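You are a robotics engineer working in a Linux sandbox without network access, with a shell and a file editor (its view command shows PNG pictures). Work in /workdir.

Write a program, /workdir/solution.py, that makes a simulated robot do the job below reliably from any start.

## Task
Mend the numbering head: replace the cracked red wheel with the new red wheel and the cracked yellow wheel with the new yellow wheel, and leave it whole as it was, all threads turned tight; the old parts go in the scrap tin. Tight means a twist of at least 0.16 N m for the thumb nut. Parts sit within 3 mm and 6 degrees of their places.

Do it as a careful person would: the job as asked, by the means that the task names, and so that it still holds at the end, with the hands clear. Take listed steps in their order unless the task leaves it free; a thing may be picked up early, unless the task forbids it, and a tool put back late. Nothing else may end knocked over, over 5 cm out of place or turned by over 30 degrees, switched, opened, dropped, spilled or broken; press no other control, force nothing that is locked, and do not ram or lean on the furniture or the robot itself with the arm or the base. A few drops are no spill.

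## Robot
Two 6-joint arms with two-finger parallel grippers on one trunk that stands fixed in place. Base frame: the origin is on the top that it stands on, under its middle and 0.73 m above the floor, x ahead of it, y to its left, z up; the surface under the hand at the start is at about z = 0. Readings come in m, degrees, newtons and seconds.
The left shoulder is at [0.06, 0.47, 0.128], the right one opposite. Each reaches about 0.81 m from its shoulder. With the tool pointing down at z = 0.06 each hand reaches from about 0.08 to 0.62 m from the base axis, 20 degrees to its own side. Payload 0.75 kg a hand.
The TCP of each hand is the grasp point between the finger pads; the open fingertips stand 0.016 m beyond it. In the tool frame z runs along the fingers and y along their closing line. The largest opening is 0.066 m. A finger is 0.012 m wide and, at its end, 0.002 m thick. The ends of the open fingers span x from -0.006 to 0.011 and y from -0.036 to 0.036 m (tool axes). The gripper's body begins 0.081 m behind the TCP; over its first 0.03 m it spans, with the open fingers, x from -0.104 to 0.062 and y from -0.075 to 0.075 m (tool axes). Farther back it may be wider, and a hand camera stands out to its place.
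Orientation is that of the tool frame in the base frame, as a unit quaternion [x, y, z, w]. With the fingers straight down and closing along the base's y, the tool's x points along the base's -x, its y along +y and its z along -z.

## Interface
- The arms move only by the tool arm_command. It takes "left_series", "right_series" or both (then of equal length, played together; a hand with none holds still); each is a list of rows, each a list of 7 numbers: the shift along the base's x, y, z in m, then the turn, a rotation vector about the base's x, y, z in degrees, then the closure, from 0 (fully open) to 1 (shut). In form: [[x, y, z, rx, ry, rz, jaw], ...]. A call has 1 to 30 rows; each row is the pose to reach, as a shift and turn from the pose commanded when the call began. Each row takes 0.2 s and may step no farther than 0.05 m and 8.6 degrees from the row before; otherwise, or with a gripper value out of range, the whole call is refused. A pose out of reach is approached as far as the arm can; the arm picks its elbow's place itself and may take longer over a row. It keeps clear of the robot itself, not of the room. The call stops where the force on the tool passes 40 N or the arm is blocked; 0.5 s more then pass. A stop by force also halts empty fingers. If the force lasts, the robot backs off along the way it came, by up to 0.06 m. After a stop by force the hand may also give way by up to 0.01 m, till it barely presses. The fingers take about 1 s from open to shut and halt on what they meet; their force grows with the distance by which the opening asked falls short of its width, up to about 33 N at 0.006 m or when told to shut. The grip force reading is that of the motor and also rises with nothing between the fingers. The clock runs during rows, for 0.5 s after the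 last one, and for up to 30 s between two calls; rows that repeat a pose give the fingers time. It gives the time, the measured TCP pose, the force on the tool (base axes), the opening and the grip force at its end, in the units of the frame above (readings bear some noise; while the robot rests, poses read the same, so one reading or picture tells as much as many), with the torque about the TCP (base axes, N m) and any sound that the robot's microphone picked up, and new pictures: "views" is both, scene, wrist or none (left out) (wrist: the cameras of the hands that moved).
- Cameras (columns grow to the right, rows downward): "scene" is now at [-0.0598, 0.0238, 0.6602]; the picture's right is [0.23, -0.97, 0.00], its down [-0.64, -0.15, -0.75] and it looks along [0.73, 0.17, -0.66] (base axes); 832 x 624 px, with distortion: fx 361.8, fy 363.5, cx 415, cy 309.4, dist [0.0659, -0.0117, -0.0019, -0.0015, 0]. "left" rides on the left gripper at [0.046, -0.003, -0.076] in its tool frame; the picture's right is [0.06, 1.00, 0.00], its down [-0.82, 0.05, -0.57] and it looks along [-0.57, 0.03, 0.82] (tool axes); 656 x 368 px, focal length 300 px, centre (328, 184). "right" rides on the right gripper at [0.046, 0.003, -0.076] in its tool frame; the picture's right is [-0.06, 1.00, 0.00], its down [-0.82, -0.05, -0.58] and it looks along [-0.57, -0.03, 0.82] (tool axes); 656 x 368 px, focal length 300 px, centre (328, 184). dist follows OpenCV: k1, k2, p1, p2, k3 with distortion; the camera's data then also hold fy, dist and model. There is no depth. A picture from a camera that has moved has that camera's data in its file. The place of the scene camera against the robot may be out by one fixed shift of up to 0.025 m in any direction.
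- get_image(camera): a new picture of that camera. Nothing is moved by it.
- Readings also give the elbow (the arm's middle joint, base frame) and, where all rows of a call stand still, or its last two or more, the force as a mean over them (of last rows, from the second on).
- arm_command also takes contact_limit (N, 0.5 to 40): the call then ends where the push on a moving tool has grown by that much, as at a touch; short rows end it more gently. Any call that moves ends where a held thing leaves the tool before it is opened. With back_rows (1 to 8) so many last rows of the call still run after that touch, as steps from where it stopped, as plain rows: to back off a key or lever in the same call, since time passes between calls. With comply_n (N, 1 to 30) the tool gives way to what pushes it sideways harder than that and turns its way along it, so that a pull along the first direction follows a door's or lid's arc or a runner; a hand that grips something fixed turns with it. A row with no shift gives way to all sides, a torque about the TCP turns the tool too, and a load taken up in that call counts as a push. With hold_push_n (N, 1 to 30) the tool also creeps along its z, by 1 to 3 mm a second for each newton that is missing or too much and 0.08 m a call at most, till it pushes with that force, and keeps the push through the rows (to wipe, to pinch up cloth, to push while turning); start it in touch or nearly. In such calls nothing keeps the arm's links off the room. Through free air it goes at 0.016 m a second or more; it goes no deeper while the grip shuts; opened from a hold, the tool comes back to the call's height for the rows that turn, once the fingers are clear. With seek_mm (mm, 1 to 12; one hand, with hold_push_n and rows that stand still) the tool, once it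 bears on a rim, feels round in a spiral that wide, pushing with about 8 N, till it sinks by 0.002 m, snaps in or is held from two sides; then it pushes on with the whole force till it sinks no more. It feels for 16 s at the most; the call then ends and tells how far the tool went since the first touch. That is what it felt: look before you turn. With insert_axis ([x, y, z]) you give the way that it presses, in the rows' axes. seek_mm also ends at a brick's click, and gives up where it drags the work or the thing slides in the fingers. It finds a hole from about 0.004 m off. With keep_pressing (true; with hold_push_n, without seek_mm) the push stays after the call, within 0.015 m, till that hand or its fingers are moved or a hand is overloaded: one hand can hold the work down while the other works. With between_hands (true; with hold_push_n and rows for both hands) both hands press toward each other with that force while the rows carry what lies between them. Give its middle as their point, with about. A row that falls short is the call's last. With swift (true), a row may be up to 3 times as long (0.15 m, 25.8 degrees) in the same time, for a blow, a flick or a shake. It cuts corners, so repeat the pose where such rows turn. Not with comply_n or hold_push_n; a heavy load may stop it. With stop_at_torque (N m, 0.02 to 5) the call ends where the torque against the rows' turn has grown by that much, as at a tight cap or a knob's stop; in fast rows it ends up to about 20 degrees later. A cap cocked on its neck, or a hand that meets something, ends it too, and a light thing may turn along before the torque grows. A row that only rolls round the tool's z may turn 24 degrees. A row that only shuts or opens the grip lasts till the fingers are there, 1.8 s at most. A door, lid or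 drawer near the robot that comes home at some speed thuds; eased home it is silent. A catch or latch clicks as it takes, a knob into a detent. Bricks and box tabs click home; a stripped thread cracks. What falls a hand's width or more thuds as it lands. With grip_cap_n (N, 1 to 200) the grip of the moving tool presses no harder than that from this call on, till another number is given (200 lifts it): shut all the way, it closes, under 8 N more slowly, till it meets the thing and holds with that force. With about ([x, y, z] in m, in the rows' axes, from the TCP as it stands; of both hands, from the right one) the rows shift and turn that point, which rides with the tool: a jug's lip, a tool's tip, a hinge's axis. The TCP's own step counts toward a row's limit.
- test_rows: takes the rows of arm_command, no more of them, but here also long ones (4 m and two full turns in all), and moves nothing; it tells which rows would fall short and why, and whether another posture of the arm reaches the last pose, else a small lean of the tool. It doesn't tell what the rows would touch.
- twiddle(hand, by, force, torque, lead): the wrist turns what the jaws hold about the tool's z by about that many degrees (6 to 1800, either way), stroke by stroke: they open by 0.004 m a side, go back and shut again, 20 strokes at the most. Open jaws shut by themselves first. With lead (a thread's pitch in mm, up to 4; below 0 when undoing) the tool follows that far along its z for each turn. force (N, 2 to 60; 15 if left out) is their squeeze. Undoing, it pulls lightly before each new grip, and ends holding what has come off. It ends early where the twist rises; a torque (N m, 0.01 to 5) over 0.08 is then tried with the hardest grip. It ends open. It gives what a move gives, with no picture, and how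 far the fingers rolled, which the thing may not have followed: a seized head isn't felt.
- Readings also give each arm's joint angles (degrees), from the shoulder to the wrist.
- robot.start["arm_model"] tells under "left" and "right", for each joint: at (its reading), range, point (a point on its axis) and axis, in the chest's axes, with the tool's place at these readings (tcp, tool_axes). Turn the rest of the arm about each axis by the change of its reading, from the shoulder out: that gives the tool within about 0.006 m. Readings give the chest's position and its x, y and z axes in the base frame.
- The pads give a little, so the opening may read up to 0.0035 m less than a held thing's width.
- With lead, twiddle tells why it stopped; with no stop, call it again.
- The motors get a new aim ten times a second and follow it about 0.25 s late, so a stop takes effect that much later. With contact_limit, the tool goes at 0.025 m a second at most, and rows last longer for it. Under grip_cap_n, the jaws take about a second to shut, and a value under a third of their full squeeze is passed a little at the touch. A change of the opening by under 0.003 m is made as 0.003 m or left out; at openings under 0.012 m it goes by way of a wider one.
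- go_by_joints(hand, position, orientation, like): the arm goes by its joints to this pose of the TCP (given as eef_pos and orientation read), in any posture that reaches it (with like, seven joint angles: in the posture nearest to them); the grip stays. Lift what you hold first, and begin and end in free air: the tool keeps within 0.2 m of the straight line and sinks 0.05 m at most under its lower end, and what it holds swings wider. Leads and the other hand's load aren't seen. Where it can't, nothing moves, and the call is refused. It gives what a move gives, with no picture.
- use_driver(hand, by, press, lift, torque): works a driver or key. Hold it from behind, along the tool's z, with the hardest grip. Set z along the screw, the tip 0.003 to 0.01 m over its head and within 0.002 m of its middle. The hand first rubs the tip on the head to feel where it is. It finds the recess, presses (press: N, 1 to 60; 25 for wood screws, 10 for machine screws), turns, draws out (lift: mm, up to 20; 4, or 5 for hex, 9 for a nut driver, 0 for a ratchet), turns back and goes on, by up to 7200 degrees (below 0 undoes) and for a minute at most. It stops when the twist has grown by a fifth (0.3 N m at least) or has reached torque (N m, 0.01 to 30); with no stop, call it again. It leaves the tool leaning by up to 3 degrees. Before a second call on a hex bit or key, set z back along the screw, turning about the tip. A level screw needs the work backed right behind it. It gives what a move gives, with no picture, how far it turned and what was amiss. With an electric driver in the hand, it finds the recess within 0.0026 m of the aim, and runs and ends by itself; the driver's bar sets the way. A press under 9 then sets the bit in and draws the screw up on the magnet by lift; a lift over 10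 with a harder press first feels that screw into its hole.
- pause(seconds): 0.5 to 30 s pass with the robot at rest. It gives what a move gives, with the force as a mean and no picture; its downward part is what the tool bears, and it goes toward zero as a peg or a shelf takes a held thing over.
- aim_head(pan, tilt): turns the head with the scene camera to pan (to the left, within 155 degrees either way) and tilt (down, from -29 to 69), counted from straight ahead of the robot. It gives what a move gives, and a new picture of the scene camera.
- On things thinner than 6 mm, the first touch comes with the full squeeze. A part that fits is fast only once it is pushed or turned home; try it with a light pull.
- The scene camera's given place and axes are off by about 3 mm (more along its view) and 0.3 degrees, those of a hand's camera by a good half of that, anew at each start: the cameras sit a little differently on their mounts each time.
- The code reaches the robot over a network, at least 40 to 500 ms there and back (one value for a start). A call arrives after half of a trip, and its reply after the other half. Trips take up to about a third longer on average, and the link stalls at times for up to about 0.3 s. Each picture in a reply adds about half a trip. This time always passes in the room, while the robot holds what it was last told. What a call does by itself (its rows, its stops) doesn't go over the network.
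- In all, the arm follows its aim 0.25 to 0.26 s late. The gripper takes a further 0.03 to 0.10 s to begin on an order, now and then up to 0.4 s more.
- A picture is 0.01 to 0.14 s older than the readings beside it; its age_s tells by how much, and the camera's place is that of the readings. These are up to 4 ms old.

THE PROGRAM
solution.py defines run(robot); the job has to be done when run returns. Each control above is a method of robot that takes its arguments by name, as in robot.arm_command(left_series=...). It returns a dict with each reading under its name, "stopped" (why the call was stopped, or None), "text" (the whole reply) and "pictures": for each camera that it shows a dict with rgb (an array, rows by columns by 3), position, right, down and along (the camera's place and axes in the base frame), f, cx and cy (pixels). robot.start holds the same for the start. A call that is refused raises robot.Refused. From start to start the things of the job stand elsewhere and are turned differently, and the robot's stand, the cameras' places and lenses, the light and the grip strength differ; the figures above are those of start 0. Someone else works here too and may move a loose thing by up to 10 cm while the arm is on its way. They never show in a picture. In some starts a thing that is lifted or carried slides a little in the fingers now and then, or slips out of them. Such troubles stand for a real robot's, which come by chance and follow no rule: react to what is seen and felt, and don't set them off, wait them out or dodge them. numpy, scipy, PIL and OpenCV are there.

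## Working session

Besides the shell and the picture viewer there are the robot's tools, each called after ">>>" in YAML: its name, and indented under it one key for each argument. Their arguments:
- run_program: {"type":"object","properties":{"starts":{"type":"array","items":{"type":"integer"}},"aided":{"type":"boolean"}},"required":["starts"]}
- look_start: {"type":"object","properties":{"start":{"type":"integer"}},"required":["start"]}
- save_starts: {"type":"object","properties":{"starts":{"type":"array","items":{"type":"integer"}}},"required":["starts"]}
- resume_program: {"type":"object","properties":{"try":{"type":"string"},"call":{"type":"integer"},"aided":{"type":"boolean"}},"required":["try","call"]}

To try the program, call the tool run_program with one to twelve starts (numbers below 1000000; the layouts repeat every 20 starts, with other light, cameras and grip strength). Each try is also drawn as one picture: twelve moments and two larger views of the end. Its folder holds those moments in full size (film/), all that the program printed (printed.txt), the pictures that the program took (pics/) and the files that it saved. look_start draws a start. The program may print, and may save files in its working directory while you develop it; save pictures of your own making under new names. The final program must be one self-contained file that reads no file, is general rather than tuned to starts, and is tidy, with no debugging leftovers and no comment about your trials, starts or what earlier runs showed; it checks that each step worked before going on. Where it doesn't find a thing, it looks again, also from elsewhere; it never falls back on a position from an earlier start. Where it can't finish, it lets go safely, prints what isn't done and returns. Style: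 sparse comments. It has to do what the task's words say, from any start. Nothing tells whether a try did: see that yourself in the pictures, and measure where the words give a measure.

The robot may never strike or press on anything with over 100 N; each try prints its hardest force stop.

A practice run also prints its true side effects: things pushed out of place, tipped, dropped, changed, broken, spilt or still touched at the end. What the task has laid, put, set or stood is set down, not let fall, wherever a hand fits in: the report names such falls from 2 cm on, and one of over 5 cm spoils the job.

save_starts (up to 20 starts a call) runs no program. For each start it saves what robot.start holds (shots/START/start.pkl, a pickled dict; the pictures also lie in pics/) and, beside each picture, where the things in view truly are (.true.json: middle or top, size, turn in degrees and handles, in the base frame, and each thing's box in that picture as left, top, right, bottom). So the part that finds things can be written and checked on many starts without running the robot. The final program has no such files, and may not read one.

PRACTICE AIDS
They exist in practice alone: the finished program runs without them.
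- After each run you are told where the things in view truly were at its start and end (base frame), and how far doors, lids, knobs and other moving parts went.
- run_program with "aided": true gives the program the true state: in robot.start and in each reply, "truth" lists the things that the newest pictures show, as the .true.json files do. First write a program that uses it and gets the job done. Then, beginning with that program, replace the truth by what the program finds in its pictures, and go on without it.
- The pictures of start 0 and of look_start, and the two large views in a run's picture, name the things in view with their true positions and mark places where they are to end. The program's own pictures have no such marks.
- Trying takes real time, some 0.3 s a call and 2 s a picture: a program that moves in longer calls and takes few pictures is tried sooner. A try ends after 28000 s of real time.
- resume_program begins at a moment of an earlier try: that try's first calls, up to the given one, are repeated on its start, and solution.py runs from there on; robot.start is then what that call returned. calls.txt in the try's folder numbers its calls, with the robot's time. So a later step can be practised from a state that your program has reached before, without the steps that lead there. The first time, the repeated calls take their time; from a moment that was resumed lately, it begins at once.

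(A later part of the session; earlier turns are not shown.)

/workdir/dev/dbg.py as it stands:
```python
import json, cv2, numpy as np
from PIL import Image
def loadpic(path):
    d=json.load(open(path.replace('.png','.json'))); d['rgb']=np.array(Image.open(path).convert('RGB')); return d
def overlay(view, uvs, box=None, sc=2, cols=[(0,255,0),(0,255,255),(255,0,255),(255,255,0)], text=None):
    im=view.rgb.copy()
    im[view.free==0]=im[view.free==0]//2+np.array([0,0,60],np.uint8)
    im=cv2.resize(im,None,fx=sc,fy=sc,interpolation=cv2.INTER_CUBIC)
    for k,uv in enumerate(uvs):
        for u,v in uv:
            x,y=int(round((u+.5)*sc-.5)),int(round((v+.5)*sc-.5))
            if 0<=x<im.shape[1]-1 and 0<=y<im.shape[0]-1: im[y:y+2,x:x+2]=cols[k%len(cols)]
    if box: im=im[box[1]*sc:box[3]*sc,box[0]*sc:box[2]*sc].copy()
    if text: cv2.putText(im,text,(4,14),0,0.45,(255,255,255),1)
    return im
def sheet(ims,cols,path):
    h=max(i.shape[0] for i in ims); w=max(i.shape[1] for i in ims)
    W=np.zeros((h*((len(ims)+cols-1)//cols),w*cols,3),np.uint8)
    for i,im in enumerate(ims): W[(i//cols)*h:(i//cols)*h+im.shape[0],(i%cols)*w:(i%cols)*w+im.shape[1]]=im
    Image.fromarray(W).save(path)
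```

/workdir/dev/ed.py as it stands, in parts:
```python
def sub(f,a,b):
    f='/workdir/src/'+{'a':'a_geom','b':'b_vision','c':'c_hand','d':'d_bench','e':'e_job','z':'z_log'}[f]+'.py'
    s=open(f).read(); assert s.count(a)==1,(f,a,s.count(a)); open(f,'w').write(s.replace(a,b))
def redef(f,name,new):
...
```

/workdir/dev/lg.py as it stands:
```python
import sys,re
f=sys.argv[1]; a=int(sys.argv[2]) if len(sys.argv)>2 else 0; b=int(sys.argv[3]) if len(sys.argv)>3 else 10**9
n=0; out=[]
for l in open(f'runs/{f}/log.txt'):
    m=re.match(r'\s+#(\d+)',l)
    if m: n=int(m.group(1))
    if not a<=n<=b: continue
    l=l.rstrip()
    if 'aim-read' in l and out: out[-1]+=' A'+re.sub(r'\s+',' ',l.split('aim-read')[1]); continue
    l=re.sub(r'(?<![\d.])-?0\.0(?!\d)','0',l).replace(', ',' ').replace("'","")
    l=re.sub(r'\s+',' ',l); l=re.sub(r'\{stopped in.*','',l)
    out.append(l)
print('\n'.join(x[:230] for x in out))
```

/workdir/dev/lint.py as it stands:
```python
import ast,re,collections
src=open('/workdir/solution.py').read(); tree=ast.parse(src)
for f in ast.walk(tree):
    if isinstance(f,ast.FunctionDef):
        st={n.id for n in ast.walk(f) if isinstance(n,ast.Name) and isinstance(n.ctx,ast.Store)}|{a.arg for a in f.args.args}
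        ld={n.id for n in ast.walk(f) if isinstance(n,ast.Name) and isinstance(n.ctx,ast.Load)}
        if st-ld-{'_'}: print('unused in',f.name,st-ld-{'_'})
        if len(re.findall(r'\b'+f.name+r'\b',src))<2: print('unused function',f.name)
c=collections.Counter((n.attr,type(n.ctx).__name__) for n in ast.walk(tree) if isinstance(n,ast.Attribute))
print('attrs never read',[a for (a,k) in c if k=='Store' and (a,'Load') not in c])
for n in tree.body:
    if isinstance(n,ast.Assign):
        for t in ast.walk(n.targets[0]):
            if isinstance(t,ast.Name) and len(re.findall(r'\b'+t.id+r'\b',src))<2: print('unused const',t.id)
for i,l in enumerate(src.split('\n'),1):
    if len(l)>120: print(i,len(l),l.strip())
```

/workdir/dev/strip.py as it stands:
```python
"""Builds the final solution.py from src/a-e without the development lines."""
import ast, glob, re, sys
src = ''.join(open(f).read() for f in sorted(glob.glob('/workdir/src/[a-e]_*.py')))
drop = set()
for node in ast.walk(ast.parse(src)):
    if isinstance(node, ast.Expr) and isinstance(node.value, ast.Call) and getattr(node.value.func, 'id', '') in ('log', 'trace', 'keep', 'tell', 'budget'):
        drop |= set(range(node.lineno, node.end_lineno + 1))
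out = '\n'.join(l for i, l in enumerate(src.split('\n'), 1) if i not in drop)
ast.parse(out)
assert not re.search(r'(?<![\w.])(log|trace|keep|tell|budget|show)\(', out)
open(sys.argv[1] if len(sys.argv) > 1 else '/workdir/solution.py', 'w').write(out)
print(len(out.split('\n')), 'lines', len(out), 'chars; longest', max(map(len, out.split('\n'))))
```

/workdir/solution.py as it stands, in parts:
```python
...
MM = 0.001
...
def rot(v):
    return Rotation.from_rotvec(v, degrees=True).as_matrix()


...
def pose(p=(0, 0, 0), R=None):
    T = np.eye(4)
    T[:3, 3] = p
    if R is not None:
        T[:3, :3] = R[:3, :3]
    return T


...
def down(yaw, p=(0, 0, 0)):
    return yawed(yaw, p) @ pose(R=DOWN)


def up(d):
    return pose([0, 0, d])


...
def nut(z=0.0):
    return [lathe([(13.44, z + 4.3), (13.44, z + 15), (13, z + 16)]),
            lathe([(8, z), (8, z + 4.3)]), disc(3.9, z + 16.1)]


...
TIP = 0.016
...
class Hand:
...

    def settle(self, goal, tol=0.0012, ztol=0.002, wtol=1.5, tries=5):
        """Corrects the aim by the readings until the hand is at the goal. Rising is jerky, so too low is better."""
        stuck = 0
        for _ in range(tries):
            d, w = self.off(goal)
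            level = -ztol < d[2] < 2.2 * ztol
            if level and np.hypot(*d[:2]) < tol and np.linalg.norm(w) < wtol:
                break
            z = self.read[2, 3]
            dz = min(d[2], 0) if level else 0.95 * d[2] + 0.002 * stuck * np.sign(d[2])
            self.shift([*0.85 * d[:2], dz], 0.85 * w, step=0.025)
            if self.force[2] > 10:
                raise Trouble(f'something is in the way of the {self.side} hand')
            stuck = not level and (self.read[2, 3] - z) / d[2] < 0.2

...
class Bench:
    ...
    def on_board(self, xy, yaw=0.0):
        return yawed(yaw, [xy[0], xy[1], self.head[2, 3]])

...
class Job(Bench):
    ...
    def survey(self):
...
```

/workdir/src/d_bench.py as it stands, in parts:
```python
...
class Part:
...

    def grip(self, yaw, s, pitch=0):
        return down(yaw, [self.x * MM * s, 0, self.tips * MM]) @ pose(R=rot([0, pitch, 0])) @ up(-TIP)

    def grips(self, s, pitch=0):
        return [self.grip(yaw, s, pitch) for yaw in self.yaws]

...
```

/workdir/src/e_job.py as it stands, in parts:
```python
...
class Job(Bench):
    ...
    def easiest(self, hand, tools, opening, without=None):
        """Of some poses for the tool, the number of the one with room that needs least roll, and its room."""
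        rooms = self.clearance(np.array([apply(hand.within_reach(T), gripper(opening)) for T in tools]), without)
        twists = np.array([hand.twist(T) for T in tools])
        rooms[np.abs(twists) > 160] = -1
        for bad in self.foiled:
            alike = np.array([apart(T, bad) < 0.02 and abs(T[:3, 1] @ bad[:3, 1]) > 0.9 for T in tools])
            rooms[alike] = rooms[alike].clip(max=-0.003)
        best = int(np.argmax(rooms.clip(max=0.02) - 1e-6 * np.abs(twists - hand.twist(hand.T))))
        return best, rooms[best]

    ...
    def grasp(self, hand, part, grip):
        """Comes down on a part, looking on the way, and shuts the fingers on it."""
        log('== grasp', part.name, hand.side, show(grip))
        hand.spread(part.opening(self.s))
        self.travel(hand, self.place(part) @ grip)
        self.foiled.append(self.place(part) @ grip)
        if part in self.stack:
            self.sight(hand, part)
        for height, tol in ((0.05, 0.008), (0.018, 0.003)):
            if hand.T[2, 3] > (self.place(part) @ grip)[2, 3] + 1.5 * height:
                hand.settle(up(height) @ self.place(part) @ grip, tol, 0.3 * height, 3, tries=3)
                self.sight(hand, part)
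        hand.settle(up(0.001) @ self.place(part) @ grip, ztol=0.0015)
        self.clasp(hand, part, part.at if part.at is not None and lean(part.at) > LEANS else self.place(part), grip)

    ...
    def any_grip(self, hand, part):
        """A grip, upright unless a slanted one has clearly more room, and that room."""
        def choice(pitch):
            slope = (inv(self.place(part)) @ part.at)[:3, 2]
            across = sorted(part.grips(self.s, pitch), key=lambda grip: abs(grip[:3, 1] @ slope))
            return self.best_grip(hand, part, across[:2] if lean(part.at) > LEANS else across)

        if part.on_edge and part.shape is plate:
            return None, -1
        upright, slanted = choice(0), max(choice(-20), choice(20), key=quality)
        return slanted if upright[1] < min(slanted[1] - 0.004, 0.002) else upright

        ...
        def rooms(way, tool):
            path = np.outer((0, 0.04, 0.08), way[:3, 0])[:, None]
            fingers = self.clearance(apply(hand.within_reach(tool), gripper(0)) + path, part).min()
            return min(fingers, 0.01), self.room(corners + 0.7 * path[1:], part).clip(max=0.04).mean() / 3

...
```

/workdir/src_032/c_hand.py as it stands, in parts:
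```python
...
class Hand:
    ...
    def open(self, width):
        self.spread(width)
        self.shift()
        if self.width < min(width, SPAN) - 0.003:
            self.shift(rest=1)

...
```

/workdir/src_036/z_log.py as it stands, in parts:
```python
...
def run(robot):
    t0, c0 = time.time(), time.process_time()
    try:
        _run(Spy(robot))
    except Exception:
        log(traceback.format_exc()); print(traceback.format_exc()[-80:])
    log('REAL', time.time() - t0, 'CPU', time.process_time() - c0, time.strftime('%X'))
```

```bash
cd /workdir && cat > dev/x_blk.py <<'EOF'
def _run(robot):
    job = Job(robot)
    job.stack = [job.white, job.red, job.blue, job.yellow, job.plate]
    job.old_red.scrapped = job.old_yellow.scrapped = True
    job.red.at = job.yellow.at = pose()
    job.survey()
    job.red.at = job.yellow.at = None
    job.inspected = True
    job.nut.at = job.on_board([0.26, -0.05])
    job.run()
EOF
cat src/[a-e]_*.py src/z_log.py dev/x_blk.py > solution.py; grep -n "=====.*tighten" -A1 runs/036_start3/log.txt | head -2 | cut -c1-60
```

```text
1796:===== tighten the thumb nut
1797-  #713 939 R ('2r', [0.0, 0.0, 41.9, -0.0, -0.0, 0.0]) 
```

>>> resume_program:
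  try: "036_start3"
  call: 774
  aided: true

```text
start 3: the program ran to its end; ended at 1130 s after 89 calls; force stops 0; side effects: none; picture: runs/038_start3/film.png
truly, at the start (base frame, m): white wheel middle [0.325, -0.016, 0.041], turned -97.0 degrees; red wheel middle [0.346, 0.096, 0.012], turned -132.0 degrees; blue wheel middle [0.325, -0.016, 0.067], turned -97.0 degrees; yellow wheel middle [0.41, 0.283, 0.012], turned 18.0 degrees; end plate middle [0.324, -0.024, 0.092], turned -97.0 degrees; thumb nut middle [0.325, -0.016, 0.104], turned -97.0 degrees; cracked red wheel middle [0.325, -0.016, 0.054], turned -97.0 degrees; cracked yellow wheel middle [0.325, -0.016, 0.08], turned -97.0 degrees; scrap tin top [0.354, -0.223, 0.01], turned -97.0 degrees; scrap tin middle [0.354, -0.223, 0.017], turned -97.0 degrees; service block middle [0.325, -0.016, 0.057], turned -97.0 degrees; grey baize board middle [0.325, -0.016, 0.0], turned -97.0 degrees; leaflet middle [0.565, -0.18, 0.133], turned -98.0 degrees; sleeve heat sealer bar middle [0.61, 0.176, 0.091], turned to -0.0 degrees (shut 0.0, open 24.0); sleeve heat sealer middle [0.599, 0.177, 0.032], turned -97.0 degrees; library seal press lever middle [0.33, 0.442, 0.127], turned to -0.0 degrees (shut 0.0, open 26.0)
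truly, at the end (base frame, m): white wheel middle [0.327, -0.016, 0.041], turned -98.0 degrees; red wheel middle [0.327, -0.016, 0.054], turned -98.0 degrees; blue wheel middle [0.327, -0.016, 0.067], turned -98.0 degrees; yellow wheel middle [0.327, -0.016, 0.08], turned -98.0 degrees; end plate middle [0.326, -0.024, 0.092], turned -98.0 degrees; thumb nut middle [0.319, 0.024, 0.033], turned -77.0 degrees; cracked red wheel middle [0.367, -0.191, 0.016], turned -106.0 degrees; cracked yellow wheel middle [0.374, -0.238, 0.016], turned -68.0 degrees; scrap tin top [0.373, -0.21, 0.01], turned -87.0 degrees; library seal press lever middle [0.33, 0.442, 0.127], turned to -0.0 degrees (shut 0.0, open 26.0); library seal press seal die middle [0.357, 0.438, 0.053], slid to -0.0 (shut 0.0, open 0.016); hole punch lever middle [0.358, 0.63, 0.069], turned to -0.0 degrees (shut 0.0, open 20.0); library seal press middle [0.357, 0.438, 0.044], turned -97.0 degrees; postage printer print key middle [0.501, -0.526, 0.125], slid to -0.0 (shut 0.0, open 0.003); hole punch middle [0.357, 0.63, 0.025], turned -97.0 degrees; postage printer middle [0.513, -0.528, 0.057], turned -97.0 degrees
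truly, parts that move: sleeve heat sealer bar turns from 0 (shut) to 24 (open) degrees: -0 at the start, -0 to -0 on the way, -0 at the end; library seal press lever turns from 0 (shut) to 26 (open) degrees: -0 at the start, -0 to -0 on the way, -0 at the end; library seal press seal die slides from 0 (shut) to 16 (open) mm: -0 at the start, -0 to -0 on the way, -0 at the end; postage printer print key slides from 0 (shut) to 3 (open) mm: -0 at the start, -0 to -0 on the way, -0 at the end; coin counting bank zero key slides from 0 (shut) to 3 (open) mm: -0 at the start, -0 to -0 on the way, -0 at the end; coin counting bank lid turns from 0 (shut) to 100 (open) degrees: -0 at the start, -0 to -0 on the way, -0 at the end; hole punch lever turns from 0 (shut) to 20 (open) degrees: -0 at the start, -0 to -0 on the way, -0 at the end
Stopped, as the thumb nut is not where it was. Not done: tighten the thumb nut.
```

```bash
cd /workdir && cp dev/final_033.py solution.py; python dev/lg.py 038_start3 15 90 | cut -c1-110 | grep "TROUBLE\|== \|room\|q0.[5-9].* \[3[012]" | head -40; python dev/vs.py 1 3 180,0,520,200 038_start3 $(grep -B1 TROUBLE runs/038_start3/log.txt | awk '/ see /{print $2}' | head -6)
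```

```text
 see 17 thumb nut q0.73 [321.5 30.8 16.9 -0.4 -0.8 -13.1]
 see 19 thumb nut q0.80 [316.2 28.6 24.9 0 -0.6 4.0]
 grip [0 0 -90.0] room -0.004
 grip [0 0 -90.0] room -0.004
 grip [0 -19.6 -90.0] room 0.005
 grip [0 -19.6 90.0] room 0.005
== grasp thumb nut right [0 5.5 20.5 0 -19.6 -90.0]
 see 23 thumb nut q0.74 [316.6 29.0 23.3 0.6 -0.5 2.2]
 see 26 thumb nut q0.71 [316.4 27.3 22.3 0.4 0.2 2.4]
TROUBLE something is in the way of the right hand
===== tighten the thumb nut
===== tighten the thumb nut
 see 35 thumb nut q0.81 [318.0 28.9 26.1 0 -0.4 -6.0]
 grip [0 0 -90.0] room -0.004
 grip [0 0 -90.0] room -0.004
 grip [11.5 -15.9 -54.0] room 0.003
 grip [11.5 -15.9 126.0] room 0.003
== grasp thumb nut right [-3.2 4.4 20.5 11.5 -15.9 -54.0]
 see 39 thumb nut q0.74 [317.0 28.5 22.5 0.6 -0.4 -8.3]
 see 41 thumb nut q0.77 [317.4 26.5 21.8 0.7 0.7 -8.8]
TROUBLE something is in the way of the right hand
===== tighten the thumb nut
===== tighten the thumb nut
 see 50 thumb nut q0.82 [317.6 29.5 27.4 0.2 -0.6 -8.0]
 grip [0 0 90.0] room -0.003
 grip [0 0 90.0] room -0.003
 grip [11.5 -15.9 -54.0] room -0.003
 grip [0 -19.6 90.0] room -0.003
== nudge thumb nut [317.6 29.5 27.4 0.2 -0.6 -8.0] [317.6 29.4 5.2 0 0 48.2] [292.3 1.1 50.7 0 0 48.2] (np.flo
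== grasp thumb nut right [0 0 21.5 0 0 90.0]
 see 54 thumb nut q0.52 [317.4 28.1 28.6 -0.4 -0.4 -6.9]
TROUBLE the thumb nut is not where it was
===== tighten the thumb nut
===== tighten the thumb nut
 see 61 thumb nut q0.86 [319.2 30.0 25.7 0 0 6.9]
 grip [0 0 90.0] room -0.003
 grip [0 0 90.0] room -0.003
 grip [11.5 -15.9 -54.0] room -0.003
 grip [0 -19.6 90.0] room -0.003
== nudge thumb nut [319.2 30.0 25.7 0 0 6.9] [319.2 30.0 5.2 0 0 172.0] [356.7 24.7 49.1 0 0 82.0] (np.float64
```

View /workdir/pics/m.png

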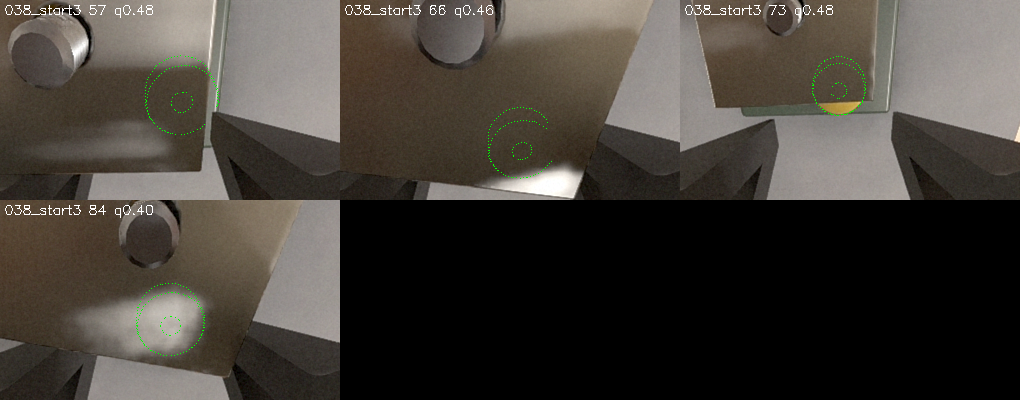

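```bash
cd /workdir && python dev/lg.py 038_start3 20 31 | cut -c1-135 | grep -v "grip \|places"; python dev/lg.py 038_start3 40 46 | cut -c1-135 | grep -v "grip \|places"; grep "^    head" runs/038_start3/log.txt; python dev/vs.py 0.7 3 - 038_start3 23 26 41
```

```text
 #20 1063 R (4r [8.2 -21.3 3.2 -3.7 -5.3 -27.6]) > p [320.0 34.6 164.6] z [11.7 0.2] y-87.6 F [-1.0 -2.5 -0.6] T0.03 w38.8/0 A [-1.29 1
 #21 1064 R (3r [-3.6 -0.5 -65.7 -5.1 3.3 -0.2]) > p [315.9 33.7 110.5] z [9.4 -3.4] y-87.6 F [-1.0 -1.0 0.5] T-0.01 w38.8/0 A [-0.76 1
 #22 1065 R (1r [-0.1 0.2 -14.3 -2.1 1.3 0.1]) > p [314.0 32.1 92.0] z [8.0 -6.1] y-87.6 F [-2.2 -5.0 -0.7] T-0.02 w38.8/0 A [ 1.06 3.3
 see 23 thumb nut q0.74 [316.6 29.0 23.3 0.6 -0.5 2.2]
 collar 0.375
 #24 1066 R (2r [2.0 2.0 -28.6 -1.2 1.2 -1.1]) > p [312.1 34.7 63.3] z [6.4 -7.7] y-87.8 F [-1.8 -5.8 -0.5] T0.01 w38.8/0 A [ 5.01 2.74
 #25 1067 R (1r [3.7 -0.2 -1.4 0.2 -0.1 -0.8]) > p [315.5 35.7 61.5] z [6.5 -7.7] y-88.4 F [-2.9 -5.0 -0.1] T0.03 w38.8/0 A [ 5.27 1.53
 see 26 thumb nut q0.71 [316.4 27.3 22.3 0.4 0.2 2.4]
 collar 0.812
 #27 1068 R (1r [0.6 -2.5 -16.8 -1.0 0.6 -0.2]) > p [318.7 34.8 50.6] z [6.2 -7.7] y-89.1 F [0.4 0 0.5] T-0.01 w38.8/0 A [ 2.7 -0.04 5.
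 #28 1069 R (1r [-2.1 -1.7 -6.4 -1.1 0.4 0.4]) > p [318.2 34.0 47.7] z [6.0 -7.9] y-89.1 F [-1.1 -1.1 3.8] T-0.07 w38.8/0 A [ 1.11 -0.9
 #29 1070 R (1r [-1.7 -1.0 -3.7 -0.9 0.2 0.4]) > p [318.0 34.0 47.7] z [6.2 -8.2] y-88.9 F [-1.2 -0.7 7.2] T-0.12 w38.5/0 A [-0.35 -1.9
 #30 1071 R (1r [-1.5 -1.0 -5.7 -0.7 0.4 0.3]) > p [317.9 34.1 47.6] z [6.2 -8.3] y-88.9 F [-0.8 1.1 10.7] T-0.14 w38.4/0 A [-1.74 -3.1
TROUBLE something is in the way of the right hand
===== tighten the thumb nut
 #31 1072 R (1r [0 0 0 0 0 0]) > p [317.9 34.1 47.6] z [6.2 -8.3] y-88.9 F [-0.2 0.9 10.8] T-0.14 w38.4/0 A [-1.74 -3.11 -7.19] [-1.41 
 #40 1082 R (2r [0.6 1.0 -32.5 -1.9 1.2 -2.0]) > p [313.2 33.5 63.8] z [12.4 -11.0] y-62.6 F [-0.9 -1.6 0.5] T0.02 w38.6/0 A [ 2.17 2.4
 see 41 thumb nut q0.77 [317.4 26.5 21.8 0.7 0.7 -8.8]
 collar 0.885
 #42 1083 R (1r [1.5 -1.7 -19.4 -0.7 0.8 -1.1]) > p [313.1 34.5 49.4] z [11.4 -11.1] y-63.5 F [0.8 0.2 1.5] T0.02 w38.6/0 A [ 3.81 -0.2
 #43 1084 R (1r [1.6 -2.6 -5.7 -0.8 0.1 -0.2]) > p [313.1 34.1 47.6] z [11.6 -11.0] y-63.3 F [-0.3 1.7 8.6] T0.00 w38.5/0 A [ 5.43 -2.4
 #44 1085 R (1r [1.6 -2.2 -4.0 -0.8 0.2 -0.4]) > p [313.0 34.1 47.5] z [11.5 -11.1] y-63.5 F [-0.6 2.0 8.6] T-0.03 w38.3/0 A [ 7.15 -4.
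 #45 1086 R (1r [1.7 -2.2 -5.9 -0.7 0.2 -0.2]) > p [313.0 34.1 47.4] z [11.5 -11.5] y-63.7 F [-2.6 1.2 12.3] T-0.03 w38.3/0 A [ 8.86 -6
TROUBLE something is in the way of the right hand
===== tighten the thumb nut
 #46 1086 R (1r [0 0 0 0 0 0]) > p [313.0 34.1 47.4] z [11.5 -11.5] y-63.7 F [-2.8 0.4 12.9] T-0.06 w38.3/0 A [ 8.86 -6.93 -8.53] [-1.1
    head [323.7, -12.6, 6.4, 0.0, 0.0, -98.6] skew [0.01 1.61 0.  ]
    head [324.6, -11.5, 6.9, 0.0, 0.0, -98.5] skew [-0.08  1.62 -0.  ]
    head [325.3, -11.4, 5.8, 0.0, 0.0, -98.2] skew [-0.45  0.68 -0.01]
```

View /workdir/pics/m.png

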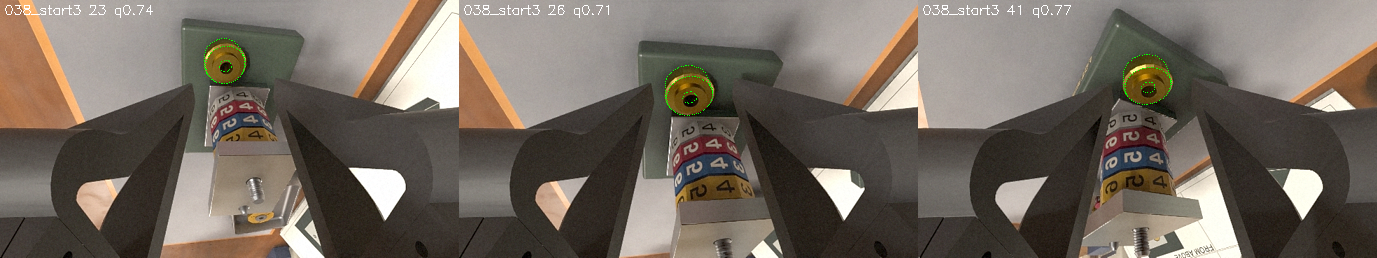

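```bash
cd /workdir && cat > /tmp/e9.py <<'EOF'
exec(open('dev/ed.py').read())
redef('d','grip','''
    def grip(self, yaw, s, pitch=0):
        slant = rot([0, pitch, 0])
        return down(yaw, [self.x * MM * s, 0, self.tips * MM + 0.008 * abs(slant[2, 0])]) @ pose(R=slant) @ up(-TIP)
''')
sub('c','''wtol=1.5, tries=5):
        """Corrects the aim by the readings until the hand is at the goal. Rising is jerky, so too low is better."""''','''wtol=1.5, tries=5, short=0.0):
        """Corrects the aim by the readings until the hand is at the goal. Rising is jerky, so too low is better.

        short: how far above the goal the hand may come to rest on something."""''')
sub('c','''            if self.force[2] > 10:
''','''            if self.force[2] > 6 and 0 < self.read[2, 3] - goal[2, 3] < short:
                break
            if self.force[2] > 10:
''')
sub('e',"@ grip, ztol=0.0015)","@ grip, ztol=0.0015, short=0.0045 * (part not in self.stack))")
sub('e',"rooms[alike] = rooms[alike].clip(max=-0.003)","rooms[alike] = np.minimum(rooms[alike], rooms[alike].clip(max=0.01) / 5 - 0.003)")
sub('e',"min(slanted[1] - 0.004, 0.002)","min(slanted[1] - 0.0005, 0.001)")
EOF
python /tmp/e9.py; grep -n "foiled" -B1 -A2 src/e_job.py | sed -n 5,14p; cat src/[a-e]_*.py src/z_log.py dev/x_blk.py > solution.py
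```

```text
--
62-        rooms[np.abs(twists) > 160] = -1
63:        for bad in self.foiled:
64-            alike = np.array([apart(T, bad) < 0.02 and abs(T[:3, 1] @ bad[:3, 1]) > 0.9 for T in tools])
65-            rooms[alike] = np.minimum(rooms[alike], rooms[alike].clip(max=0.01) / 5 - 0.003)
--
285-        self.travel(hand, self.place(part) @ grip)
286:        self.foiled.append(self.place(part) @ grip)
287-        if part in self.stack:
288-            self.sight(hand, part)
```

>>> resume_program:
  try: "036_start3"
  call: 774
  aided: true

```text
start 3: the program ran to its end; ended at 1279 s after 167 calls; force stops 0; side effects: none; picture: runs/039_start3/film.png
truly, at the start (base frame, m): white wheel middle [0.325, -0.016, 0.041], turned -97.0 degrees; red wheel middle [0.346, 0.096, 0.012], turned -132.0 degrees; blue wheel middle [0.325, -0.016, 0.067], turned -97.0 degrees; yellow wheel middle [0.41, 0.283, 0.012], turned 18.0 degrees; end plate middle [0.324, -0.024, 0.092], turned -97.0 degrees; thumb nut middle [0.325, -0.016, 0.104], turned -97.0 degrees; cracked red wheel middle [0.325, -0.016, 0.054], turned -97.0 degrees; cracked yellow wheel middle [0.325, -0.016, 0.08], turned -97.0 degrees; scrap tin top [0.354, -0.223, 0.01], turned -97.0 degrees; scrap tin middle [0.354, -0.223, 0.017], turned -97.0 degrees; service block middle [0.325, -0.016, 0.057], turned -97.0 degrees; grey baize board middle [0.325, -0.016, 0.0], turned -97.0 degrees; leaflet middle [0.565, -0.18, 0.133], turned -98.0 degrees; sleeve heat sealer bar middle [0.61, 0.176, 0.091], turned to -0.0 degrees (shut 0.0, open 24.0); sleeve heat sealer middle [0.599, 0.177, 0.032], turned -97.0 degrees; library seal press lever middle [0.33, 0.442, 0.127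], turned to -0.0 degrees (shut 0.0, open 26.0)
truly, at the end (base frame, m): white wheel middle [0.327, -0.015, 0.041], turned -98.0 degrees; red wheel middle [0.327, -0.015, 0.054], turned -98.0 degrees; blue wheel middle [0.327, -0.015, 0.067], turned -98.0 degrees; yellow wheel middle [0.327, -0.015, 0.08], turned -98.0 degrees; end plate middle [0.326, -0.023, 0.092], turned -97.0 degrees; thumb nut middle [0.327, -0.015, 0.104], turned -119.0 degrees; cracked red wheel middle [0.367, -0.19, 0.016], turned -106.0 degrees; cracked yellow wheel middle [0.374, -0.237, 0.016], turned -68.0 degrees; scrap tin top [0.373, -0.21, 0.01], turned -87.0 degrees; library seal press lever middle [0.33, 0.442, 0.127], turned to -0.0 degrees (shut 0.0, open 26.0); library seal press seal die middle [0.357, 0.438, 0.053], slid to -0.0 (shut 0.0, open 0.016); postage printer print key middle [0.501, -0.526, 0.125], slid to -0.0 (shut 0.0, open 0.003); hole punch lever middle [0.358, 0.63, 0.069], turned to -0.0 degrees (shut 0.0, open 20.0); library seal press middle [0.357, 0.438, 0.044], turned -97.0 degrees; numbering press knob middle [0.211, -0.702, 0.069], turned to -0.0 degrees (shut 0.0, open 18.0); hole punch middle [0.357, 0.63, 0.025], turned -97.0 degrees
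truly, parts that move: sleeve heat sealer bar turns from 0 (shut) to 24 (open) degrees: -0 at the start, -0 to -0 on the way, -0 at the end; library seal press lever turns from 0 (shut) to 26 (open) degrees: -0 at the start, -0 to -0 on the way, -0 at the end; library seal press seal die slides from 0 (shut) to 16 (open) mm: -0 at the start, -0 to -0 on the way, -0 at the end; hole punch lever turns from 0 (shut) to 20 (open) degrees: -0 at the start, -0 to -0 on the way, -0 at the end; postage printer print key slides from 0 (shut) to 3 (open) mm: -0 at the start, -0 to -0 on the way, -0 at the end; numbering press knob turns from 0 (shut) to 18 (open) degrees: -0 at the start, -0 to -0 on the way, -0 at the end
```

```bash
cd /workdir && cp -r src src_040 && python dev/strip.py && python dev/lint.py; wc solution.py; ls
```

```text
1646 lines 78651 chars; longest 121
attrs never read []
332 121 fingers += [[i * x, j * opening / MM / 2, z] for i in (-1, 1) for j in (-1, 0, 1) for x, z in ((20, -30), (24, -50))]
 1645  9945 78651 solution.py
dev
pics
runs
shots
solution.py
src
src_016
src_020
src_021
src_029
src_030
src_032
src_033
src_035
src_036
src_040
start0
```

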